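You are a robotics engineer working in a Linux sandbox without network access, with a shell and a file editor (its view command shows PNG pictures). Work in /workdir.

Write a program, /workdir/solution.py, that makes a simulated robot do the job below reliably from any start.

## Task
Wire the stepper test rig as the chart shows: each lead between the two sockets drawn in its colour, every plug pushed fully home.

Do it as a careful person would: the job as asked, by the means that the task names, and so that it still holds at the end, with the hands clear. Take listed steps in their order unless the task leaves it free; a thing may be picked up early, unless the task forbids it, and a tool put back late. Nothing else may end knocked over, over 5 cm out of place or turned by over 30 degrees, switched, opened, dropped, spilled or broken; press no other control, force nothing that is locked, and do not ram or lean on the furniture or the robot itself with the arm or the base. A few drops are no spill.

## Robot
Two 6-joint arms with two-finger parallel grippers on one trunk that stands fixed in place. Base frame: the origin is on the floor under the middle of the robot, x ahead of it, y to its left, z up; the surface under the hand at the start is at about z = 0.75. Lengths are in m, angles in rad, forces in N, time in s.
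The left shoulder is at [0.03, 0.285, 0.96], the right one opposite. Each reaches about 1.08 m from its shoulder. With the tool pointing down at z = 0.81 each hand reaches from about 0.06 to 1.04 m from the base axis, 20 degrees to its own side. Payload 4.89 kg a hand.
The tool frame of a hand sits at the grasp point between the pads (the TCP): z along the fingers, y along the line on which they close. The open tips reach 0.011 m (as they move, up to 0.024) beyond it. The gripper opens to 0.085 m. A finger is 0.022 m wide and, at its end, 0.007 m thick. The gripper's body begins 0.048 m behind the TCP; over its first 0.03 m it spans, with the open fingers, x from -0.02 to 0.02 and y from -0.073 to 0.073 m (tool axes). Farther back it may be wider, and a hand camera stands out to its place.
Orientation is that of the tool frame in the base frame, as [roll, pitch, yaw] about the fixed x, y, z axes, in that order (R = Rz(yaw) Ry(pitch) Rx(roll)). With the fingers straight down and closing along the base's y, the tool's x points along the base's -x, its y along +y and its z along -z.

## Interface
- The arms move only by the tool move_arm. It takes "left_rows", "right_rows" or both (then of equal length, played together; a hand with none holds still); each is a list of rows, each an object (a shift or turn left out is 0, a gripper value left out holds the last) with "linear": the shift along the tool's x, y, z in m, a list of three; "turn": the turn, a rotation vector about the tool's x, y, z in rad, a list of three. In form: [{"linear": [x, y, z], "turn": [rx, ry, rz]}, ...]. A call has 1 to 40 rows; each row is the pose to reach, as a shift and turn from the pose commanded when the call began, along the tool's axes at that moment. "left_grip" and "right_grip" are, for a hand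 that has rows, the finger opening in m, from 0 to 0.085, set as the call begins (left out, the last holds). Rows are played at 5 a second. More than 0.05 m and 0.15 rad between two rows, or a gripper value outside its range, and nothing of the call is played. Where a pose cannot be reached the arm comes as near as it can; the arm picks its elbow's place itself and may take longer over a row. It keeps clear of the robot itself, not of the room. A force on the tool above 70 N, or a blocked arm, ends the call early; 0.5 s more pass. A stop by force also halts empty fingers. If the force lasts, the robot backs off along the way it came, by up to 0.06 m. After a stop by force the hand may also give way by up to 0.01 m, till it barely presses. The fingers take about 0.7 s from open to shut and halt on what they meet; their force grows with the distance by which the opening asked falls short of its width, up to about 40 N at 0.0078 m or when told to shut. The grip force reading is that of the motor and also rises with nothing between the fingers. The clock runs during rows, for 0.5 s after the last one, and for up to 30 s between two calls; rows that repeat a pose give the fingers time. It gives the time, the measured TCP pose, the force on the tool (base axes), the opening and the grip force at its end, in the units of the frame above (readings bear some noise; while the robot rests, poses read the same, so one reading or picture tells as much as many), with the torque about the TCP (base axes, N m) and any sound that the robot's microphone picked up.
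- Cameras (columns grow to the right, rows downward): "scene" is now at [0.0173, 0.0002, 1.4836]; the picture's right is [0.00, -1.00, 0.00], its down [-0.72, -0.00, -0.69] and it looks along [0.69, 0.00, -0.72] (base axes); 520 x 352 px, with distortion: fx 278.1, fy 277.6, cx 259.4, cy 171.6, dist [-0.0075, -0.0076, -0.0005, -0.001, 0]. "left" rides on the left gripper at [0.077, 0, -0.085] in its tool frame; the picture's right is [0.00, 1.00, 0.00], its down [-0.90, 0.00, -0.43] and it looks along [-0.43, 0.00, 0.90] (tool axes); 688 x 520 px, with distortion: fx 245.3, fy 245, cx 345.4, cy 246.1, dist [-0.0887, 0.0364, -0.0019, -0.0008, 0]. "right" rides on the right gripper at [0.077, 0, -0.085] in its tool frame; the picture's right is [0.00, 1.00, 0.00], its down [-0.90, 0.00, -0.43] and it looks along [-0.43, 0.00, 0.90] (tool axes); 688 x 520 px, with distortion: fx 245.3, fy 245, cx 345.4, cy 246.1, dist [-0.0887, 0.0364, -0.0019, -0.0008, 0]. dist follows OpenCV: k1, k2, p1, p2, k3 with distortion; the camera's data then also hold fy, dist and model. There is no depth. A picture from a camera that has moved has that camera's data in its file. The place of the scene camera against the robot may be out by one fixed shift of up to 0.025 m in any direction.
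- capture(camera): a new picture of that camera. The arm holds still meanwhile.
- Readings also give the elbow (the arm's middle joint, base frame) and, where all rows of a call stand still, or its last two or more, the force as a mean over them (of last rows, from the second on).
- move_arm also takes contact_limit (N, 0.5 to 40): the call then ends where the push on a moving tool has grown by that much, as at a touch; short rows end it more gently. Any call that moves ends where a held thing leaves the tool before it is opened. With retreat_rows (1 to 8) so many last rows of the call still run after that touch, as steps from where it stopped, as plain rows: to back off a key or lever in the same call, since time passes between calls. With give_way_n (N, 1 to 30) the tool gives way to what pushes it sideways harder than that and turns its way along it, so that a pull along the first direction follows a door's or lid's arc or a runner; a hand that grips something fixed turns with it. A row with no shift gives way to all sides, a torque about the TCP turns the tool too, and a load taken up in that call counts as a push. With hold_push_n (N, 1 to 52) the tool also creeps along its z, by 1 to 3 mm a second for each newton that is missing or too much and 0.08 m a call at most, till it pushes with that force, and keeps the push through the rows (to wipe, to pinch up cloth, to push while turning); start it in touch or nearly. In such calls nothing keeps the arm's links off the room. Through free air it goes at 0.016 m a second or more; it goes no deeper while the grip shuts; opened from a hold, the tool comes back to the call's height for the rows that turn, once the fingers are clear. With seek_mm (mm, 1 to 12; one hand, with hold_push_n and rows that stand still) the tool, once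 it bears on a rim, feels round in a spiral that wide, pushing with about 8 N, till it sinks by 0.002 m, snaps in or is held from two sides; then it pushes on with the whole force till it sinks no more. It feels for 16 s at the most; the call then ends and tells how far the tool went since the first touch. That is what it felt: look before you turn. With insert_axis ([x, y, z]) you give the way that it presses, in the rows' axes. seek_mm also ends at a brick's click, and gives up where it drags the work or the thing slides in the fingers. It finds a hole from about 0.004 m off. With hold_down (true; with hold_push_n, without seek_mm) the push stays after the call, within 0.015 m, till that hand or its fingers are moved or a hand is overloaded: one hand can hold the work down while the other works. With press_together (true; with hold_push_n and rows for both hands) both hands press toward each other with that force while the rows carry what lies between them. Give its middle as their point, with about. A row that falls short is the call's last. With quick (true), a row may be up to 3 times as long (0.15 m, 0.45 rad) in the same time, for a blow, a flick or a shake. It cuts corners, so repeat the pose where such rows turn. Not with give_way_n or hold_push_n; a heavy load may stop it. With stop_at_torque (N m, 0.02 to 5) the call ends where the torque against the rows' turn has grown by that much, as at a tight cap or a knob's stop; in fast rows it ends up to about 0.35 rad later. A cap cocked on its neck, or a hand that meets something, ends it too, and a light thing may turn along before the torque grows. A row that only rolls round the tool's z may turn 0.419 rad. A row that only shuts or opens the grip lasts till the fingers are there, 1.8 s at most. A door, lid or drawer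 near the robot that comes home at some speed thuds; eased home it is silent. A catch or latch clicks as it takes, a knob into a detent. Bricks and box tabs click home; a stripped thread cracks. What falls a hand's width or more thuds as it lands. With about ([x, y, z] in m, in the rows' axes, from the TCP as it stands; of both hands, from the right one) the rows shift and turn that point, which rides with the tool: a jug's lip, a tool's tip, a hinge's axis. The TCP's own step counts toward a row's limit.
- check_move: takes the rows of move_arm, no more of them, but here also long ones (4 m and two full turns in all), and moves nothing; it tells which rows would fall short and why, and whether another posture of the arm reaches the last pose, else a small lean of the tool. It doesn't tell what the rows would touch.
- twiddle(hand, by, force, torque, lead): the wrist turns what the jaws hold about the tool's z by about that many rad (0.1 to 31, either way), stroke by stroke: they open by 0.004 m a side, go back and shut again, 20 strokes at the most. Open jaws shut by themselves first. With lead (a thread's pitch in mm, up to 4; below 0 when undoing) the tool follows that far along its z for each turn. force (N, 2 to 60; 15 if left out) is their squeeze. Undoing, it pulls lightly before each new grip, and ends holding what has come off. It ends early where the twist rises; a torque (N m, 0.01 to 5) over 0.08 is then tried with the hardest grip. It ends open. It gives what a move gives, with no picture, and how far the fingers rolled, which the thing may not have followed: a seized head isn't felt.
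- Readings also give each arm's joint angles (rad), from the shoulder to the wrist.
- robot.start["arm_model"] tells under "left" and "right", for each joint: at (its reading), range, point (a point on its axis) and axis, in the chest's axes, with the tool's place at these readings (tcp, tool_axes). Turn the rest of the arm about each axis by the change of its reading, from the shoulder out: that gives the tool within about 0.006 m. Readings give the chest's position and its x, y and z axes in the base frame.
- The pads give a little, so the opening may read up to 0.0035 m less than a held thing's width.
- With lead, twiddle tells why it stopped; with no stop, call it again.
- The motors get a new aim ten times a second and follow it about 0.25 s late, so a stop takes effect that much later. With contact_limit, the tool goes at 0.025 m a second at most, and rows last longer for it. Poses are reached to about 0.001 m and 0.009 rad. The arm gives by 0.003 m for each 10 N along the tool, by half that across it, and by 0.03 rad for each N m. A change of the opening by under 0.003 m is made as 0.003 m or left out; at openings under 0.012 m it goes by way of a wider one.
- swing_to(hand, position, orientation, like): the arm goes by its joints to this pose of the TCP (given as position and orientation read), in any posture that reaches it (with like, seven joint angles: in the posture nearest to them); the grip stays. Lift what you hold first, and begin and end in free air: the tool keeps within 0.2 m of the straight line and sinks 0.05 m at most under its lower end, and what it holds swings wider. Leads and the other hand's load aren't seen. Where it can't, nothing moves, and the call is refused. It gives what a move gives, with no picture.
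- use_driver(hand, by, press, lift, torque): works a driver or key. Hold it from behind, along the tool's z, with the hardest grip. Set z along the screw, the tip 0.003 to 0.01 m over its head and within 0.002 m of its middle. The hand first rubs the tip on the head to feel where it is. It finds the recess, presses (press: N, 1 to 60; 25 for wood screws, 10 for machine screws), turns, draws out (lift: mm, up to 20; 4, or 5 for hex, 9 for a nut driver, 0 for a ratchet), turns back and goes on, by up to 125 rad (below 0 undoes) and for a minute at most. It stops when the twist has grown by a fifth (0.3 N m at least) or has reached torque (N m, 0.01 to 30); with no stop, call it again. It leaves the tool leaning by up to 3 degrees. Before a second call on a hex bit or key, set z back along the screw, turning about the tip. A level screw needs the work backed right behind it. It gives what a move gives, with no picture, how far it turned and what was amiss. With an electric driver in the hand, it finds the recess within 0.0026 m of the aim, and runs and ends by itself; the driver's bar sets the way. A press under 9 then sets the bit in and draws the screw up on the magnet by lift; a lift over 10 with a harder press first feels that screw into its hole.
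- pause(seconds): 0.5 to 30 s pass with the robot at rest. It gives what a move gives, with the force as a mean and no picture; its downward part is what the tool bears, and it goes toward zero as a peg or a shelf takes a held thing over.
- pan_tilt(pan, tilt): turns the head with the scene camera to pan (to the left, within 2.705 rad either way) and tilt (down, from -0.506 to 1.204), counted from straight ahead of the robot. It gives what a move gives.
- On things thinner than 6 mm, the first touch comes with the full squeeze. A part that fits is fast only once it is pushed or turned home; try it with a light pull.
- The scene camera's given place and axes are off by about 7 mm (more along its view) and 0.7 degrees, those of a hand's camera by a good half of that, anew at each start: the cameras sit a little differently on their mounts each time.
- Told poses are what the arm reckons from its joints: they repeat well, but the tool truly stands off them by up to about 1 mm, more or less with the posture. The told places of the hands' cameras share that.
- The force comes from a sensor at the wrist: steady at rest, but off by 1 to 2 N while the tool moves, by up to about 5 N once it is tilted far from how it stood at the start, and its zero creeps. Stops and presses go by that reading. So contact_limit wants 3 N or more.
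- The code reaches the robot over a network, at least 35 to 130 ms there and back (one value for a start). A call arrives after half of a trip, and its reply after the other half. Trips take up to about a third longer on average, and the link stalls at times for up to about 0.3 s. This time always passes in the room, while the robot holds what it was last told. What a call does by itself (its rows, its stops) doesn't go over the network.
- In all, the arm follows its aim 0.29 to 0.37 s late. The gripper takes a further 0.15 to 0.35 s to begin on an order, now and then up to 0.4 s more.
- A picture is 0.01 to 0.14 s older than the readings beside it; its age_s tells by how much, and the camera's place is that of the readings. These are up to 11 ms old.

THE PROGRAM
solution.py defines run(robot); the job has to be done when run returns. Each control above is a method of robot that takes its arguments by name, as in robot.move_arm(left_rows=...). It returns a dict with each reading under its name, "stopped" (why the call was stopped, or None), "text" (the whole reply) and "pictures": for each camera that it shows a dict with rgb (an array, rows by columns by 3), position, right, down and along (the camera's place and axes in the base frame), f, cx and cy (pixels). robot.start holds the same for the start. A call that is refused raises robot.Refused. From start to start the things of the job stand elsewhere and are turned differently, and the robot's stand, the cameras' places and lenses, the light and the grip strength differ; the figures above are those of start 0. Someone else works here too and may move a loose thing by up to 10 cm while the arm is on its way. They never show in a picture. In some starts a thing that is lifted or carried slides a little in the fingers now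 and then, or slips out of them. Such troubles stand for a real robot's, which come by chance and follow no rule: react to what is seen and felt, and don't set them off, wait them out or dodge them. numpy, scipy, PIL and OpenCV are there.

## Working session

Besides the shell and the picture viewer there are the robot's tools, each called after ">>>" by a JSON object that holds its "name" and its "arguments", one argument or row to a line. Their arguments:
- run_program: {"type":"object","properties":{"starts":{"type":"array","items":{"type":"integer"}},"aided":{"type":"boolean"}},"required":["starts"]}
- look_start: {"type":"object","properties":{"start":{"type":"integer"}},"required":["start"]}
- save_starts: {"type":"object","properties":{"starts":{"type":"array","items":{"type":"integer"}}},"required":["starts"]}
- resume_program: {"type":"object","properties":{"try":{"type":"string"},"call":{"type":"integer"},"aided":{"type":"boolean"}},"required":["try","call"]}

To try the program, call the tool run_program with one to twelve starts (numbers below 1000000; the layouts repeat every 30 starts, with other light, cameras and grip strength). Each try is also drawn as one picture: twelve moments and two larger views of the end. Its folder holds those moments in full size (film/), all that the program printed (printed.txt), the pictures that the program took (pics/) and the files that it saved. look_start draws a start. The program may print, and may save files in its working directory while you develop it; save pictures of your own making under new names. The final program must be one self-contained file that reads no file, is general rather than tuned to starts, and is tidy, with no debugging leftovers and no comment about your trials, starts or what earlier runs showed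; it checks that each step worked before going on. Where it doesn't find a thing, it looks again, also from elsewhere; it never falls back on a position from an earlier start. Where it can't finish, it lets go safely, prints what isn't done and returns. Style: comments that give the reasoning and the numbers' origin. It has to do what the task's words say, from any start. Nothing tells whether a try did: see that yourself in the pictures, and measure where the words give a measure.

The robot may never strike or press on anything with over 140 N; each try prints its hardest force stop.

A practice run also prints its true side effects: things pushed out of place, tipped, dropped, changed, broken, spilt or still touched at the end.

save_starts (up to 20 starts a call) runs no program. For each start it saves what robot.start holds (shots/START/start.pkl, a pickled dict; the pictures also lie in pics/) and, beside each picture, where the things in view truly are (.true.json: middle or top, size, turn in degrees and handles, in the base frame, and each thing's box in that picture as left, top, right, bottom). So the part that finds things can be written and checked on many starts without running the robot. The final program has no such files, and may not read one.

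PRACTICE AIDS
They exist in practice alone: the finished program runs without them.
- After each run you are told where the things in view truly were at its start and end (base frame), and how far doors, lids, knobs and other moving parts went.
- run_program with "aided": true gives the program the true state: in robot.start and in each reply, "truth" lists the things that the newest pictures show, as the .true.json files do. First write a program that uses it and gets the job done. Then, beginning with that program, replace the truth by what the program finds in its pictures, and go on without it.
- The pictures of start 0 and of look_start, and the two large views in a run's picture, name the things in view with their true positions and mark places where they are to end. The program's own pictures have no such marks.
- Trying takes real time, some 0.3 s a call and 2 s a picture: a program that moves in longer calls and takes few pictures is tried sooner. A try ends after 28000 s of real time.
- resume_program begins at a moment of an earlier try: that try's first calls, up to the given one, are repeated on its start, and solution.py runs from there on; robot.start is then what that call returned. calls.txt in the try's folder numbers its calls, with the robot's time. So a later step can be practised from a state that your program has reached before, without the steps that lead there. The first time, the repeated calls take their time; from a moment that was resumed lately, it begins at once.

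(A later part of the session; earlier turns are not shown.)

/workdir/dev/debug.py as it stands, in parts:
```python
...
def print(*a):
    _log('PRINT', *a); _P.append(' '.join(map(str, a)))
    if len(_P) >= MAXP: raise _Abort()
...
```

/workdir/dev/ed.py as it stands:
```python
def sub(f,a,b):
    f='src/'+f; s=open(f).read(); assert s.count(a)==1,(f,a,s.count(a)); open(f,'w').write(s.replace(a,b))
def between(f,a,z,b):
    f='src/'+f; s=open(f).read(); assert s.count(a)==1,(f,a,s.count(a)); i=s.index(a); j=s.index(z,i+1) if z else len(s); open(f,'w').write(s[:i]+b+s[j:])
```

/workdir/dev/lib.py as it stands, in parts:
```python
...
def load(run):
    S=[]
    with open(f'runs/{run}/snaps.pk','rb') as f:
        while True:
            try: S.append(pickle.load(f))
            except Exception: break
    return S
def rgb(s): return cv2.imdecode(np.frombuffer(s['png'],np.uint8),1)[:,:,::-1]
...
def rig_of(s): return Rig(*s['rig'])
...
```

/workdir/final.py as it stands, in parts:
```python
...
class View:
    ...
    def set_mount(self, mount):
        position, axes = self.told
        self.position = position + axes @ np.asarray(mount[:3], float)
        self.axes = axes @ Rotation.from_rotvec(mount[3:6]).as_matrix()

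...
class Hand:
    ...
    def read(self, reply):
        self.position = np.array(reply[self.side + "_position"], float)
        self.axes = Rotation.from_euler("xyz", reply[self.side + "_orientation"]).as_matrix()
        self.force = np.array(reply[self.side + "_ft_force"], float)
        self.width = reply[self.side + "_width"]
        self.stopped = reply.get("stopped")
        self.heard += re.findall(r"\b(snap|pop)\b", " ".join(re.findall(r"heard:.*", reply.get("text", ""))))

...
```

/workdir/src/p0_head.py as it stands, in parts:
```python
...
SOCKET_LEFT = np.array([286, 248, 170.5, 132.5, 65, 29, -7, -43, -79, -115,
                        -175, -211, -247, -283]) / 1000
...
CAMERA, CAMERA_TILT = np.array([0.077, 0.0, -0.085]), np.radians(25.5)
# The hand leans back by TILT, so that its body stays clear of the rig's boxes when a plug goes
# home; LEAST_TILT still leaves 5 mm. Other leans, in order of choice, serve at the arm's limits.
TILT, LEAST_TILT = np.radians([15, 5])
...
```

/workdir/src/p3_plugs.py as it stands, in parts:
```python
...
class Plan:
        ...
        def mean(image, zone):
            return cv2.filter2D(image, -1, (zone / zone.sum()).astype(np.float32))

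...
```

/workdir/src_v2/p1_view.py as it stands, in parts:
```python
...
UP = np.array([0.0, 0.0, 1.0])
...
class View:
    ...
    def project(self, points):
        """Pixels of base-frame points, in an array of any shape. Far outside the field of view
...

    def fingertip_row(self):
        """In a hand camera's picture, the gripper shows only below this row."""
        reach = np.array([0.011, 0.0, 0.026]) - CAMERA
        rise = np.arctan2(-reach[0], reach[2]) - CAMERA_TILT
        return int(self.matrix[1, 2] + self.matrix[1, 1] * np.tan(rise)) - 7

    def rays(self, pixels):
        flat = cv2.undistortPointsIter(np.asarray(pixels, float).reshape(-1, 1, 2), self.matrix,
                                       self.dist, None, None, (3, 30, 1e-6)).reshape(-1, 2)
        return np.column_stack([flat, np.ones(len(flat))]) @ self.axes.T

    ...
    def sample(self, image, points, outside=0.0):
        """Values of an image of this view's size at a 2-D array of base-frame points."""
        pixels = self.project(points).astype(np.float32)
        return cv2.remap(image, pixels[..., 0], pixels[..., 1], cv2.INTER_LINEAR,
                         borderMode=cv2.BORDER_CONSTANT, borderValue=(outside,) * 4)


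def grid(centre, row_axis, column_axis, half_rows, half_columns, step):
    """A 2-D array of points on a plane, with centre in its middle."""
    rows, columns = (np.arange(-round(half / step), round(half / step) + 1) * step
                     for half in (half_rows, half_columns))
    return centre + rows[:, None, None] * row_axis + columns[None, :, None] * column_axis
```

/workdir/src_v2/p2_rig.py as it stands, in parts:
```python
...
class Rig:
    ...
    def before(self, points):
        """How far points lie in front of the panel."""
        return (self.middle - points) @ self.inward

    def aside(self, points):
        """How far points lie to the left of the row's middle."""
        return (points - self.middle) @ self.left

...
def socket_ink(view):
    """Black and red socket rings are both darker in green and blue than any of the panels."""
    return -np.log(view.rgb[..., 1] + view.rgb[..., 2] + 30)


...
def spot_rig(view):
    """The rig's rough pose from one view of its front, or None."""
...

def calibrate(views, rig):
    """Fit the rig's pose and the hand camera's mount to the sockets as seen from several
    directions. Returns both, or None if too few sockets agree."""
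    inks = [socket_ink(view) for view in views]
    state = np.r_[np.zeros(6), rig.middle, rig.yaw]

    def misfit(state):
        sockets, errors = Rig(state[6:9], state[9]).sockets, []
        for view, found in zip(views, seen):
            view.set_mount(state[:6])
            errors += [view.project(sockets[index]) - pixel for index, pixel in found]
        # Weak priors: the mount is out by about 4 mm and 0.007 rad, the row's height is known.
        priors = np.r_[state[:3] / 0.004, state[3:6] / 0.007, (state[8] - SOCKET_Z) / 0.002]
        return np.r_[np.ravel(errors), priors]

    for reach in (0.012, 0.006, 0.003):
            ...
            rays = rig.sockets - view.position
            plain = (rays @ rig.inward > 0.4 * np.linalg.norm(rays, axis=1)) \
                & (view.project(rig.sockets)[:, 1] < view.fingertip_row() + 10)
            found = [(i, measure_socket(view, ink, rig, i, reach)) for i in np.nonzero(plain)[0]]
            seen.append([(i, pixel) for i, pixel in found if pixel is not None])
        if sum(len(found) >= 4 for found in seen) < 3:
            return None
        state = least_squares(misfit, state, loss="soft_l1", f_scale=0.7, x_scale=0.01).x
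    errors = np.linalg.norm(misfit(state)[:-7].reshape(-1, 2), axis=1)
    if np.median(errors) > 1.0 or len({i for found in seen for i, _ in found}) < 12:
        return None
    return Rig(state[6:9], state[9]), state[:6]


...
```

```bash
cd /workdir; python3 - <<'E'
exec(open('dev/ed.py').read())
between('p1_view.py','    def fingertip_row(','    def rays(','''    def of_tool(self, points):
        """For a hand camera: base-frame points from points in its hand's tool frame."""
        position, axes = self.told
        across, along = np.sin(CAMERA_TILT), np.cos(CAMERA_TILT)
        return position + (points - CAMERA) @ np.array([[0, -along, -across], [1, 0, 0], [0, -across, along]]) @ axes.T

    def fingertip_row(self):
        """In a hand camera's picture, the gripper shows only below this row."""
        return int(self.project(self.of_tool(np.array([0.011, 0.0, 0.026])))[1]) - 3

''')
sub('p2_rig.py','''def calibrate(views, rig):
    """Fit the rig's pose and the hand camera's mount to the sockets as seen from several
    directions. Returns both, or None if too few sockets agree."""
    inks = [socket_ink(view) for view in views]
''','''def finger_column(views):
    """The picture's column that lies midway between the open fingertips. Their edges are those
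    that all the views share, and they mirror each other."""
    view, step = views[0], 0.0002
    points = view.of_tool(grid(FINGERTIPS, UP, np.array([0.0, 1.0, 0.0]), 0.005, 0.07, step))
    images = [cv2.GaussianBlur(np.log(other.rgb.sum(2) + 60), (0, 0), 0.8) for other in views]
    edges = view.sample(np.median([abs(cv2.Sobel(image, cv2.CV_32F, 1, 0)) for image in images], 0), points)
    likeness = sum(np.convolve(row, row) for row in np.sqrt(edges) - np.sqrt(edges).mean())
    # The camera is out by 8 mm at the very most. Mirroring doubles a shift.
    shifts = np.arange(-80, 81)
    shift = shifts[likeness[len(likeness) // 2 + shifts].argmax()] * step / 2
    return view.project(view.of_tool(FINGERTIPS + [0.0, shift, 0.0]))[0]


def calibrate(views, rig):
    """Fit the rig's pose and the hand camera's mount to the sockets as seen from several
    directions, and to the fingers. Returns both, or None if too few sockets agree."""
    inks, column = [socket_ink(view) for view in views], finger_column(views)
''')
sub('p2_rig.py','''        return np.r_[np.ravel(errors), priors]
''','''        # The sockets alone leave the camera's sideways place open by 2 mm; the fingers settle it.
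        fingers = 10 * (views[0].project(views[0].of_tool(FINGERTIPS))[0] - column)
        return np.r_[np.ravel(errors), priors, fingers]
''')
sub('p2_rig.py','misfit(state)[:-7]','misfit(state)[:-8]')
sub('p0_head.py','''# The hand leans back by TILT''','''# Midway between the open fingers, on the side that faces the camera and just short of their tips.
FINGERTIPS = np.array([0.011, 0.0, 0.003])
# The hand leans back by TILT''')
E
cat > dev/t18.py <<'E'
exec(open('dev/lib.py').read())
for r in sorted(glob.glob('runs/01[23]*')):
    S=[]
    with open(f'{r}/snaps.pk','rb') as f:
        while not S or not S[-1]['rig']: S.append(pickle.load(f))
    s=S[-1]; V=[view(x) for x in S[-7:-1]]; old=rig_of(s); row0=V[0].fingertip_row()
    rig,mount=calibrate(V,spot_rig(V[0]))
    L=open(f'{r}/log.txt').read().split('\n'); f=[]
    for i,l in enumerate(L):
        if 'PLUG_IN' in l: k=int(re.search(r'\((\d+)',l).group(1))
        if 'snap' in l and 'PRINT' not in l: f.append(float(re.search(r' u(-?[\d.]+)',l).group(1))-SOCKET_LEFT[k]*1000)
    print(r[14:],'felt %.1f  new-old u %.1f d %.1f z %.1f'%(np.median(f[:8]),old.aside(rig.middle)*1000,old.before(rig.middle)*1000,(rig.middle-old.middle)[2]*1000),'res %.1f'%(np.median(f[:8])-old.aside(rig.middle)*1000),(mount*1000).round(1),row0,V[0].fingertip_row())
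E
python3 dev/t18.py
```

```text
31 felt 0.9  new-old u 0.0 d 0.0 z -0.0 res 0.9 [-1.2 -0.  -3.1 -4.6 -3.6  0.8] 265 263
32 felt -1.5  new-old u 0.0 d -0.0 z -0.0 res -1.6 [ 0.1 -1.7 -0.2 -3.1 -5.7 -1.1] 265 267
33 felt -2.3  new-old u -0.3 d 0.0 z -0.1 res -2.0 [ 2.   0.2 -2.1 -3.8 -5.4  4.3] 265 263
34 felt 1.8  new-old u -0.2 d 0.0 z -0.1 res 2.0 [ 0.7  3.4  4.  -0.2  1.6  1.8] 265 259
35 felt 0.8  new-old u -0.5 d 0.0 z -0.2 res 1.3 [ 1.3 -1.  -3.3 -5.9 -1.7  9.6] 265 265
41 felt 0.9  new-old u -0.4 d -0.0 z -0.0 res 1.3 [ 1.6 -2.2  2.7 -3.8  1.1  2.3] 265 269
43 felt 1.5  new-old u -0.2 d -0.0 z -0.0 res 1.7 [-0.2  1.5 -6.1 -4.   9.3  8.5] 265 260
47 felt 1.7  new-old u -0.1 d 0.0 z 0.0 res 1.8 [ 0.2  1.9  5.1 -2.   4.7 -1.5] 265 262
49 felt 0.1  new-old u -0.1 d -0.0 z -0.0 res 0.2 [-2.4  1.   0.9  1.6 -0.6 -2.4] 265 264
50 felt 1.7  new-old u -0.1 d -0.0 z 0.0 res 1.8 [ 1.3 -3.4 -3.9  2.7 11.5  5.8] 265 271
52 felt -0.3  new-old u -0.2 d -0.0 z -0.0 res -0.1 [ 0.1  1.9 -1.1  0.4  2.5  1.8] 265 261
54 felt 1.4  new-old u 0.2 d 0.0 z 0.0 res 1.2 [-2.1  2.4  2.2 -3.  -4.4 -6.1] 265 260
60 felt -1.0  new-old u -0.0 d 0.0 z -0.0 res -0.9 [-0.8 -3.4  7.5 -1.6 -1.4 -6.4] 265 273
66 felt -0.8  new-old u -0.3 d -0.0 z -0.1 res -0.5 [ -0.   -4.5 -15.1  -0.3  -2.9   7.5] 265 270
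67 felt 0.6  new-old u -0.3 d 0.0 z 0.0 res 0.9 [ 5.1 -1.5  0.8  2.  -0.8 -1.3] 265 268
68 felt 1.0  new-old u -0.2 d 0.0 z -0.1 res 1.3 [ 2.1  1.1  0.2 -4.6  4.5 -1.6] 265 262
69 felt -2.0  new-old u -0.1 d 0.0 z -0.0 res -1.9 [ 1.9 -1.2 -0.4 -0.7  5.6  6.9] 265 267
70 felt -1.6  new-old u -0.0 d -0.0 z 0.0 res -1.6 [ 0.3  0.1 10.8 -7.8 -0.8 -4.3] 265 265
71 felt 0.5  new-old u -0.3 d -0.0 z -0.0 res 0.8 [ 0.6 -0.1 -5.7  0.1  1.2  1.8] 265 264
72 felt 1.7  new-old u -0.1 d 0.0 z -0.0 res 1.8 [ 1.3 -2.5  6.2 -2.2  0.4  3.2] 265 271
74 felt -1.2  new-old u -0.2 d 0.0 z -0.0 res -1.0 [-2.1  4.5 -3.4 -4.9 -0.  -2.9] 265 255
75 felt 1.0  new-old u -0.2 d 0.0 z -0.1 res 1.2 [-2.5  2.2 -0.2 -0.7  2.9 -3.7] 265 261
76 felt 0.7  new-old u -0.2 d -0.0 z -0.0 res 0.9 [-0.6 -1.5 -3.1 -4.3 -1.6  7.1] 265 266
78 felt -2.1  new-old u 0.1 d -0.0 z 0.0 res -2.2 [-3.7 -1.8  5.2 -0.6 -5.1 -2.3] 265 269
```

```bash
cd /workdir; cat > dev/t19.py <<'E'
exec(open('dev/lib.py').read())
def y0(V,mount,half,z=0.003,x=0.011):
    v=V[0]; step=0.0002
    pts=v.of_tool(grid(np.array([x,0,z]),UP,np.array([0,1.,0]),0.005,half,step))
    ims=[cv2.GaussianBlur(np.log(o.rgb.sum(2)+60),(0,0),0.8) for o in V]; v.set_mount(mount)
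    e=v.sample(np.median([abs(cv2.Sobel(i,cv2.CV_32F,1,0)) for i in ims],0),pts); e=np.sqrt(e); e-=e.mean()
    l=sum(np.convolve(r,r) for r in e); sh=np.arange(-80,81)
    return sh[l[len(l)//2+sh].argmax()]*step/2*1000
for r in ('33','41','52','47'):
    S=load('016_start'+r); m=S[-1]['mount']
    wide=[view(s) for s in S if s['w']>0.08]; mid=[view(s) for s in S if 0.02<s['w']<0.03]; shut=[view(s) for s in S if s['w']<0.015]
    print(r,'open',[y0(wide,m,0.07,z) for z in (0.003,-0.01)],'26',[y0(mid,m,0.03,z) for z in (0.015,0.0)],'shut',[y0(shut,m,0.025,z) for z in (0.015,0.0)])
    s=[s for s in S if s['w']<0.015][0]; v=view(s); print('   tool origin via camera - reading',((v.of_tool(np.zeros(3))-s['p'])@s['R']*1000).round(2), (m*1000).round(1))
E
python3 dev/t19.py
```

```text
33 open [np.float64(0.4), np.float64(0.5)] 26 [np.float64(0.30000000000000004), np.float64(0.4)] shut [np.float64(0.30000000000000004), np.float64(0.4)]
   tool origin via camera - reading [1.26 1.75 1.12] [ 2.7  0.8 -2.5 -3.3 -7.2  3.5]
41 open [np.float64(1.0), np.float64(1.1)] 26 [np.float64(0.8), np.float64(1.0)] shut [np.float64(0.9000000000000001), np.float64(1.0)]
   tool origin via camera - reading [-1.38 -1.34  1.77] [ 2.8 -2.4  2.7 -5.3 -1.3  1. ]
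52 open [np.float64(0.30000000000000004), np.float64(0.30000000000000004)] 26 [np.float64(0.2), np.float64(0.30000000000000004)] shut [np.float64(0.2), np.float64(0.30000000000000004)]
   tool origin via camera - reading [2.33 0.16 1.14] [ 0.5  1.5 -1.  -0.7  1.4  1.2]
47 open [np.float64(0.4), np.float64(0.4)] 26 [np.float64(0.4), np.float64(0.4)] shut [np.float64(0.30000000000000004), np.float64(0.4)]
   tool origin via camera - reading [-0.82 -1.47  1.47] [ 0.6  1.8  5.2 -2.3  3.7 -1.4]
```

```bash
cd /workdir; wc -l src/*.py; cat dev/build.sh; cat src/p0_head.py src/p1_view.py
```

```text
   89 src/p0_head.py
   99 src/p1_view.py
  215 src/p2_rig.py
  280 src/p3_plugs.py
   73 src/p4_hand.py
  354 src/p5_job.py
  225 src/p6_plan.py
 1335 total
#!/bin/bash
cd /workdir
cat src/p[0-9]*.py > final.py
if [ "$1" = final ]; then cp final.py solution.py; else cat final.py dev/debug.py $1 > solution.py; fi
python3 -m py_compile solution.py && wc -l final.py
"""Wire the stepper test rig as its chart shows.

One hand does the whole job. It reads the chart, then measures the row of sockets from several
directions, which also calibrates its camera. A plugged lead hangs over the front of the mat,
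so leads that it would cover are first drawn back, and a lead that lies far from its sockets
is walked there along the back of the mat, one plug at a time. Each plug is pushed in until
it snaps, and at the end every socket is inspected.
"""
import re
from collections import Counter, namedtuple
from itertools import product, repeat

import cv2
import numpy as np
from scipy.ndimage import map_coordinates
from scipy.optimize import least_squares, linear_sum_assignment, minimize
from scipy.spatial.transform import Rotation

# Sizes of the equipment in m, measured in calibrated hand-camera pictures and by touch.
TABLE_Z = 0.750
MAT_Z = TABLE_Z + 0.006
MAT_SIZE = np.array([0.25, 0.56])
SOCKET_Z = TABLE_Z + 0.050
SOCKET_RADIUS = 0.0072
BOX_TOP_Z = TABLE_Z + 0.125
RIG_HALF_LENGTH = 0.33
SOCKET_NAMES = ("SUPPLY -", "SUPPLY +", "AMMETER IN", "AMMETER OUT", "DRIVER V+", "DRIVER GND",
                "DRIVER A", "DRIVER B", "DRIVER C", "DRIVER D",
                "MOTOR 1", "MOTOR 2", "MOTOR 3", "MOTOR 4")
# How far each of these lies to the left of the row's middle.
SOCKET_LEFT = np.array([286, 248, 170.5, 132.5, 65, 29, -7, -43, -79, -115,
                        -175, -211, -247, -283]) / 1000
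# A plug is a square body with a pin in front and a conical sleeve behind. Its place is the
# middle of the body.
BODY_HALF, BODY_HALF_WIDTH, PIN, SLEEVE = 0.0145, 0.006, 0.018, 0.012
TIP = BODY_HALF + PIN

# The hand camera's place in the tool frame, and how far it looks in toward the fingers.
CAMERA, CAMERA_TILT = np.array([0.077, 0.0, -0.085]), np.radians(25.5)
# Midway between the open fingers, on the side that faces the camera and just short of their tips.
FINGERTIPS = np.array([0.011, 0.0, 0.003])
# The hand leans back by TILT, so that its body stays clear of the rig's boxes when a plug goes
# home; LEAST_TILT still leaves 5 mm. Other leans, in order of choice, serve at the arm's limits.
TILT, LEAST_TILT = np.radians([15, 5])
TILTS = np.radians([15, 20, 25, 10, 5, 0, -5, -10, -15, -20])
# The fingertips clear the mat by about 1.5 mm with the TCP this far above a plug's axis.
# Holding the plug 7 mm behind its middle leaves 5 mm between the fingers and the panel.
GRASP_ABOVE, GRASP_BEHIND = 0.0212, 0.007
# The wrist lies this far behind the TCP. Near the table it can be this near to the shoulder's
# upright axis and this far from it, and turn the hand this far aside (found with check_move).
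WRIST, WRIST_RANGE, MOST_YAW = 0.242, (0.282, 0.915), np.radians(110)
# Moves are planned with this to spare, as a plug's place in the overview is less exact.
SLACK = 0.003
# 7 mm of play on each side of a plug, and as much to a plug in the next socket.
OPENING, NARROW_OPENING = 0.026, 0.019
# How far from a plug's axis a finger may come down, in order of choice. It is 22 mm wide, and
# flares to 11 mm thick at the height of a neighbouring plug's top.
FINGER_GAPS, FINGER_WIDTH, FINGER_THICKNESS = (0.013, 0.0095, 0.008), 0.022, 0.011
# Corners of the fingers, knuckles, gripper body and camera, in the tool frame.
HAND_OUTLINE = np.array([(x, side * y, z) for side in (-1, 1) for xs, y, z in (
    ((-0.012, 0.012), 0.022, 0.024), ((-0.015, 0.015), 0.040, -0.015), ((-0.020, 0.020), 0.073, -0.048),
    ((-0.020, 0.020), 0.073, -0.078), ((-0.040, 0.040), 0.040, -0.080), ((0.050, 0.105), 0.030, -0.060))
    for x in xs])
# The arm gives by 1 mm for each 2.7 N of push on a plug.
STIFFNESS = 2700.0
# A plugged lead hangs out to 0.22 m from the panel, so waiting plugs are laid down behind that.
BACK_ROW = 0.255
# A plug laid more than this behind its partner is turned askew by the bend of the cord.
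BACK_STEP = 0.09
# The cord is 0.36 m long. With its bends, plugs SPAN apart do not yet drag one another, and
# at STRIDE they hardly turn one another. A plug swung round at ARC lifts the cord off the mat.
SPAN, STRIDE, ARC = 0.325, 0.22, 0.20

# The chart's inks as red, green and blue fractions of the paper round them.
CHART_INKS = {"black": (0.33, 0.32, 0.31), "red": (0.83, 0.36, 0.33), "orange": (0.94, 0.69, 0.39),
              "yellow": (0.96, 0.88, 0.38), "green": (0.35, 0.73, 0.46), "blue": (0.35, 0.52, 0.81),
              "white": (0.99, 0.99, 0.99)}
# Mean and spread of log(red / green) and log(blue / green), less the mat's own values in the
# same picture, which cancels the light's colour. Black and white are told apart by brightness.
# Blur mixes a thin cord with the ground, so the warm colours have a second, paler entry.
HUES = {"red": ((1.40, -0.04, 0.28, 0.14), (0.90, -0.02, 0.16, 0.10)),
        "orange": ((0.92, -1.10, 0.13, 0.35), (0.72, -0.45, 0.12, 0.16)),
        "yellow": ((0.50, -1.00, 0.10, 0.35), (0.41, -0.55, 0.08, 0.16)),
        "green": ((-0.66, -0.48, 0.20, 0.12),), "blue": ((-0.28, 0.65, 0.18, 0.16),),
        "grey": ((0.41, 0.03, 0.13, 0.10),), "mat": ((0.0, 0.0, 0.13, 0.10),)}
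# The hues that a lead's blurred rim passes through on the way to the mat's.
RIMS = {"red": ("black", "white"), "orange": ("yellow", "black", "white"), "yellow": ("black", "white")}


# ---------------------------------------------------------------- geometry and pictures

UP = np.array([0.0, 0.0, 1.0])


def heading(yaw):
    return np.array([np.cos(yaw), np.sin(yaw), 0.0])


def leftward(yaw):
    return heading(yaw + np.pi / 2)


def wrapped(angle):
    return (angle + np.pi) % (2 * np.pi) - np.pi


def tool_axes(yaw, tilt):
    """Fingers down, their tips swung by tilt toward the heading yaw; the camera trails behind."""
    return Rotation.from_euler("yz", [-tilt, yaw]).as_matrix() @ np.diag([-1.0, 1.0, -1.0])


def camera_pose(target, yaw, tilt, distance, rise):
    """A hand pose that shows target from this distance, by the angle rise above the camera's
    axis and so clear of the fingers."""
    axes, sight = tool_axes(yaw, tilt), CAMERA_TILT - rise
    return target - axes @ (CAMERA + distance * np.array([-np.sin(sight), 0, np.cos(sight)])), axes


def disc(radius):
    size = 2 * int(radius) + 1
    return cv2.getStructuringElement(cv2.MORPH_ELLIPSE, (size, size))


class View:
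    """A picture and the camera that took it. mount is the correction to the camera's told
    pose: a shift and a rotation vector in the camera's own axes."""

    def __init__(self, picture, mount=(0, 0, 0, 0, 0, 0)):
        self.rgb = np.asarray(picture["rgb"], np.float32)
        self.dist = np.array(picture.get("dist", np.zeros(5)), float)
        self.matrix = np.array([[picture["f"], 0, picture["cx"]],
                                [0, picture.get("fy", picture["f"]), picture["cy"]], [0, 0, 1.0]])
        self.told = (np.array(picture["position"], float),
                     np.column_stack([picture["right"], picture["down"], picture["along"]]))
        self.set_mount(mount)

    def set_mount(self, mount):
        position, axes = self.told
        self.position = position + axes @ np.asarray(mount[:3], float)
        self.axes = axes @ Rotation.from_rotvec(mount[3:6]).as_matrix()

    def project(self, points):
        """Pixels of base-frame points, in an array of any shape. Far outside the field of view
        the lens model folds back, so such points are sent off the picture."""
        local = (np.asarray(points, float) - self.position) @ self.axes
        depth = np.maximum(local[..., 2], 1e-6)
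        x, y = local[..., 0] / depth, local[..., 1] / depth
        r2 = np.minimum(x * x + y * y, 9.0)
        k1, k2, p1, p2, k3 = self.dist
        gain = 1 + r2 * (k1 + r2 * (k2 + r2 * k3))
        bent = np.stack([x * gain + 2 * p1 * x * y + p2 * (r2 + 2 * x * x),
                         y * gain + 2 * p2 * x * y + p1 * (r2 + 2 * y * y)], -1)
        pixels = bent * np.diag(self.matrix)[:2] + self.matrix[:2, 2]
        return np.where((r2 < 4.5)[..., None], pixels, -1000.0)

    def of_tool(self, points):
        """For a hand camera: base-frame points from points in its hand's tool frame."""
        position, axes = self.told
        across, along = np.sin(CAMERA_TILT), np.cos(CAMERA_TILT)
        return position + (points - CAMERA) @ np.array([[0, -along, -across], [1, 0, 0], [0, -across, along]]) @ axes.T

    def fingertip_row(self):
        """In a hand camera's picture, the gripper shows only below this row."""
        return int(self.project(self.of_tool(np.array([0.011, 0.0, 0.026])))[1]) - 3

    def rays(self, pixels):
        flat = cv2.undistortPointsIter(np.asarray(pixels, float).reshape(-1, 1, 2), self.matrix,
                                       self.dist, None, None, (3, 30, 1e-6)).reshape(-1, 2)
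        return np.column_stack([flat, np.ones(len(flat))]) @ self.axes.T

    def on_plane(self, pixels, point, normal=UP):
        rays = self.rays(pixels)
        return self.position + rays * ((point - self.position) @ normal / (rays @ normal))[:, None]

    def sample(self, image, points, outside=0.0):
        """Values of an image of this view's size at a 2-D array of base-frame points."""
        pixels = self.project(points).astype(np.float32)
        return cv2.remap(image, pixels[..., 0], pixels[..., 1], cv2.INTER_LINEAR,
                         borderMode=cv2.BORDER_CONSTANT, borderValue=(outside,) * 4)


def grid(centre, row_axis, column_axis, half_rows, half_columns, step):
    """A 2-D array of points on a plane, with centre in its middle."""
    rows, columns = (np.arange(-round(half / step), round(half / step) + 1) * step
                     for half in (half_rows, half_columns))
    return centre + rows[:, None, None] * row_axis + columns[None, :, None] * column_axis
```

```bash
cd /workdir; cat src/p2_rig.py
```

```text
# ---------------------------------------------------------------- sockets and chart

def find_row(view, ink, radius, span):
    """Pixels of 14 round marks spaced like the sockets, and their mean contrast.

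    ink is an image that is high on the marks, radius their size and span the least and
    greatest length of the row, in pixels. Any two strong blobs are tried as marks near the
    two ends, under a range of foreshortenings. The hand camera hangs upside down, so the
    rig's left end is on the picture's right.
    """
    ink = cv2.undistort(ink, view.matrix, view.dist)
    blob = cv2.GaussianBlur(ink, (0, 0), 0.45 * radius) - cv2.GaussianBlur(ink, (0, 0), 1.2 * radius)
    # The weaker of the two curvatures tells a dot from a line or an edge.
    soft = cv2.GaussianBlur(ink, (0, 0), 0.7 * radius)
    xx, yy, xy = (cv2.Sobel(soft, cv2.CV_32F, *order) for order in ((2, 0), (0, 2), (1, 1)))
    roundness = (-(xx + yy) / 2 - np.hypot((xx - yy) / 2, xy)) * radius ** 2 / 4
    response = np.sqrt(np.clip(np.minimum(roundness, 2 * blob), 0, None))
    v, u = np.nonzero((response == cv2.dilate(response, disc(radius))) & (response > 0))
    peaks = np.column_stack([u, v])[np.argsort(-response[v, u])[:200]].astype(float)
    first, last = (peaks[i.ravel()] for i in np.indices((len(peaks),) * 2))
    run = first - last
    level = (run[:, 0] > 0.6 * span[0]) & (run[:, 0] < span[1]) & (abs(run[:, 1]) < 0.3 * run[:, 0])
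    first, run = first[level], run[level]
    best, marks = 0.0, None
    for (i, j), keystone in product(((0, 13), (1, 12), (2, 11), (3, 10)), np.arange(-0.3, 0.31, 0.02)):
        share = SOCKET_LEFT / np.ptp(SOCKET_LEFT)
        share = share / (1 + keystone * share)
        tried = first[:, None] - run[:, None] * ((share - share[i]) / (share[j] - share[i]))[:, None]
        score = map_coordinates(response, [tried[..., 1], tried[..., 0]], order=1).mean(1)
        length = tried[:, 0, 0] - tried[:, -1, 0]
        score[(length < span[0]) | (length > span[1])] = 0
        if len(score) and score.max() > best:
            best, marks = score.max(), tried[score.argmax()]
    if marks is None:
        return None, 0.0
    rays = np.column_stack([marks, np.ones(len(marks))]) @ np.linalg.inv(view.matrix).T
    return view.project(view.position + rays @ view.axes.T), best


class Rig:
    """The row of sockets: its middle, and the heading along which plugs go in."""

    def __init__(self, middle, yaw):
        self.middle, self.yaw = np.array(middle, float), yaw
        self.inward, self.left = heading(yaw), leftward(yaw)
        self.sockets = self.middle + SOCKET_LEFT[:, None] * self.left

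    def before(self, points):
        """How far points lie in front of the panel."""
        return (self.middle - points) @ self.inward

    def aside(self, points):
        """How far points lie to the left of the row's middle."""
        return (points - self.middle) @ self.left

    def at(self, aside, before, height):
        return np.r_[(self.middle + aside * self.left - before * self.inward)[:2], height]


def socket_ink(view):
    """Black and red socket rings are both darker in green and blue than any of the panels."""
    return -np.log(view.rgb[..., 1] + view.rgb[..., 2] + 30)


def measure_socket(view, ink, rig, index, reach):
    """Pixel of a socket's centre within reach of where it is expected, or None."""
    step, half = 0.0005, 0.0095
    radius = np.linalg.norm(grid(np.zeros(3), UP, rig.left, half, half, step), axis=2)
    ring = np.clip((SOCKET_RADIUS - radius) / 0.0015 + 0.5, 0, 1).astype(np.float32)
    # The metal bush in the middle glints, and the labels begin just outside: leave both out.
    used = ((radius > 0.004) & (radius <= half)).astype(np.float32)
    points = grid(rig.sockets[index], UP, rig.left, half + reach, half + reach, step)
    patch = view.sample(ink, points, np.nan)
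    if np.isnan(patch).any():
        return None
    match = np.nan_to_num(cv2.matchTemplate(patch - patch.mean(), ring, cv2.TM_CCOEFF_NORMED, mask=used))
    peak = np.array(np.unravel_index(match.argmax(), match.shape))
    if match.max() < 0.72 or peak.min() == 0 or peak.max() == len(match) - 1:
        return None
    near = match[peak[0] - 1:peak[0] + 2, peak[1] - 1:peak[1] + 2]
    fraction = [(a - c) / (2 * (a - 2 * b + c)) for a, b, c in (near[:, 1], near[1])]
    up, left = (peak + fraction - len(match) // 2) * step
    return view.project(rig.sockets[index] + up * UP + left * rig.left)


def spot_rig(view):
    """The rig's rough pose from one view of its front, or None."""
    marks, _ = find_row(view, socket_ink(view), 6.0, (350, 760))
    if marks is None:
        return None
    points = view.on_plane(marks, SOCKET_Z * UP)
    along, middle = np.polyfit(SOCKET_LEFT, points, 1)
    if abs(np.linalg.norm(along) - 1) > 0.1:
        return None
    return Rig(middle, np.arctan2(-along[0], along[1]))


def finger_column(views):
    """The picture's column that lies midway between the open fingertips. Their edges are those
    that all the views share, and they mirror each other."""
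    view, step = views[0], 0.0002
    points = view.of_tool(grid(FINGERTIPS, UP, np.array([0.0, 1.0, 0.0]), 0.005, 0.07, step))
    images = [cv2.GaussianBlur(np.log(other.rgb.sum(2) + 60), (0, 0), 0.8) for other in views]
    edges = view.sample(np.median([abs(cv2.Sobel(image, cv2.CV_32F, 1, 0)) for image in images], 0), points)
    likeness = sum(np.convolve(row, row) for row in np.sqrt(edges) - np.sqrt(edges).mean())
    # The camera is out by 8 mm at the very most. Mirroring doubles a shift.
    shifts = np.arange(-80, 81)
    shift = shifts[likeness[len(likeness) // 2 + shifts].argmax()] * step / 2
    return view.project(view.of_tool(FINGERTIPS + [0.0, shift, 0.0]))[0]


def calibrate(views, rig):
    """Fit the rig's pose and the hand camera's mount to the sockets as seen from several
    directions, and to the fingers. Returns both, or None if too few sockets agree."""
    inks, column = [socket_ink(view) for view in views], finger_column(views)
    state = np.r_[np.zeros(6), rig.middle, rig.yaw]

    def misfit(state):
        sockets, errors = Rig(state[6:9], state[9]).sockets, []
        for view, found in zip(views, seen):
            view.set_mount(state[:6])
            errors += [view.project(sockets[index]) - pixel for index, pixel in found]
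        # Weak priors: the mount is out by about 4 mm and 0.007 rad, the row's height is known.
        priors = np.r_[state[:3] / 0.004, state[3:6] / 0.007, (state[8] - SOCKET_Z) / 0.002]
        # The sockets alone leave the camera's sideways place open by 2 mm; the fingers settle it.
        fingers = 10 * (views[0].project(views[0].of_tool(FINGERTIPS))[0] - column)
        return np.r_[np.ravel(errors), priors, fingers]

    for reach in (0.012, 0.006, 0.003):
        rig, seen = Rig(state[6:9], state[9]), []
        for view, ink in zip(views, inks):
            view.set_mount(state[:6])
            # Sockets seen at a grazing angle or behind the fingers would only mislead.
            rays = rig.sockets - view.position
            plain = (rays @ rig.inward > 0.4 * np.linalg.norm(rays, axis=1)) \
                & (view.project(rig.sockets)[:, 1] < view.fingertip_row() + 10)
            found = [(i, measure_socket(view, ink, rig, i, reach)) for i in np.nonzero(plain)[0]]
            seen.append([(i, pixel) for i, pixel in found if pixel is not None])
        if sum(len(found) >= 4 for found in seen) < 3:
            return None
        state = least_squares(misfit, state, loss="soft_l1", f_scale=0.7, x_scale=0.01).x
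    errors = np.linalg.norm(misfit(state)[:-8].reshape(-1, 2), axis=1)
    if np.median(errors) > 1.0 or len({i for found in seen for i, _ in found}) < 12:
        return None
    return Rig(state[6:9], state[9]), state[:6]


def read_chart(view):
    """{colour: (left socket, right socket)} from the chart's row of coloured dots, or None.

    The chart draws the sockets in the order and spacing that they have on the rig.
    """
    soft = cv2.GaussianBlur(view.rgb, (0, 0), 0.7)
    paper = cv2.blur(cv2.morphologyEx(soft, cv2.MORPH_CLOSE, disc(12)), (15, 15))
    tint = soft / np.maximum(paper, 1)
    marks, _ = find_row(view, 1 - tint.min(2), 3.5, (170, 420))
    if marks is None:
        return None
    dots = np.array([cv2.getRectSubPix(tint, (3, 3), tuple(mark)).mean((0, 1)) for mark in marks])
    names = 2 * list(CHART_INKS)
    cost = np.linalg.norm(dots[:, None] - np.array([CHART_INKS[name] for name in names]), axis=2)
    sockets, chosen = linear_sum_assignment(cost ** 2)
    # Every dot must look most like the colour that it was given, and fairly like it.
    if (cost[sockets, chosen] > np.minimum(cost.min(1) + 1e-6, 0.35)).any():
        return None
    return {name: tuple(int(i) for i in sockets if names[chosen[i]] == name) for name in CHART_INKS}


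class Panel:
    """The look of the rig's front in one view, by which the rig is found again once it has been
    shifted. This still works when plugs fill the sockets."""

    def __init__(self, view, rig):
        self.pattern = self.face(self.prepared(view), view, rig)

    @staticmethod
    def prepared(view):
        image = np.log(cv2.GaussianBlur(view.rgb, (0, 0), 1.0) + 20)
        # The nearly closed fingers cover the middle sixth of the picture's width.
        middle, sixth = int(view.matrix[0, 2]), image.shape[1] // 6
        image[view.fingertip_row():, middle - sixth // 2:middle + sixth // 2] = np.nan
        return image

    @staticmethod
    def face(image, view, rig, sparse=1):
        # Only the band above the sockets is used, which plugs and cords do not hide.
        points = grid(rig.middle + 0.04 * UP, UP, rig.left, 0.036, RIG_HALF_LENGTH + 0.02, 0.002)
        return view.sample(image, points[::sparse, ::sparse], np.nan)

    def locate(self, view, rig):
        """The rig's likeliest pose in this view, given where it was last, and whether that is sure."""
        image = self.prepared(view)

        def moved(change):
            return Rig(rig.at(change[0], change[1], rig.middle[2]), rig.yaw + change[2] / RIG_HALF_LENGTH)

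        def unlikeness(change, sparse=1):
            difference = self.face(image, view, moved(change), sparse) - self.pattern[::sparse, ::sparse]
            difference = difference[np.isfinite(difference)]
            if difference.size < 0.4 * self.pattern.size / sparse ** 2:
                return 1.0
            return np.mean(np.minimum(abs(difference - np.median(difference)), 0.5))

        def refined(change):
            return minimize(unlikeness, change, method="Nelder-Mead", options={
                "initial_simplex": change + 0.004 * np.eye(4, 3) - 0.001, "xatol": 0.0001, "fatol": 0.001})

        # Noise, shade and the plugs' reflections make up to 0.05; a wrong pose makes 0.12 or more.
        result = refined(np.zeros(3))
        if result.fun > 0.08:
            steps = np.arange(-0.12, 0.121, 0.015)
            result = refined(np.array(min(product(steps, repeat=3), key=lambda change: unlikeness(change, 4))))
        return moved(result.x), result.fun <= 0.08
```

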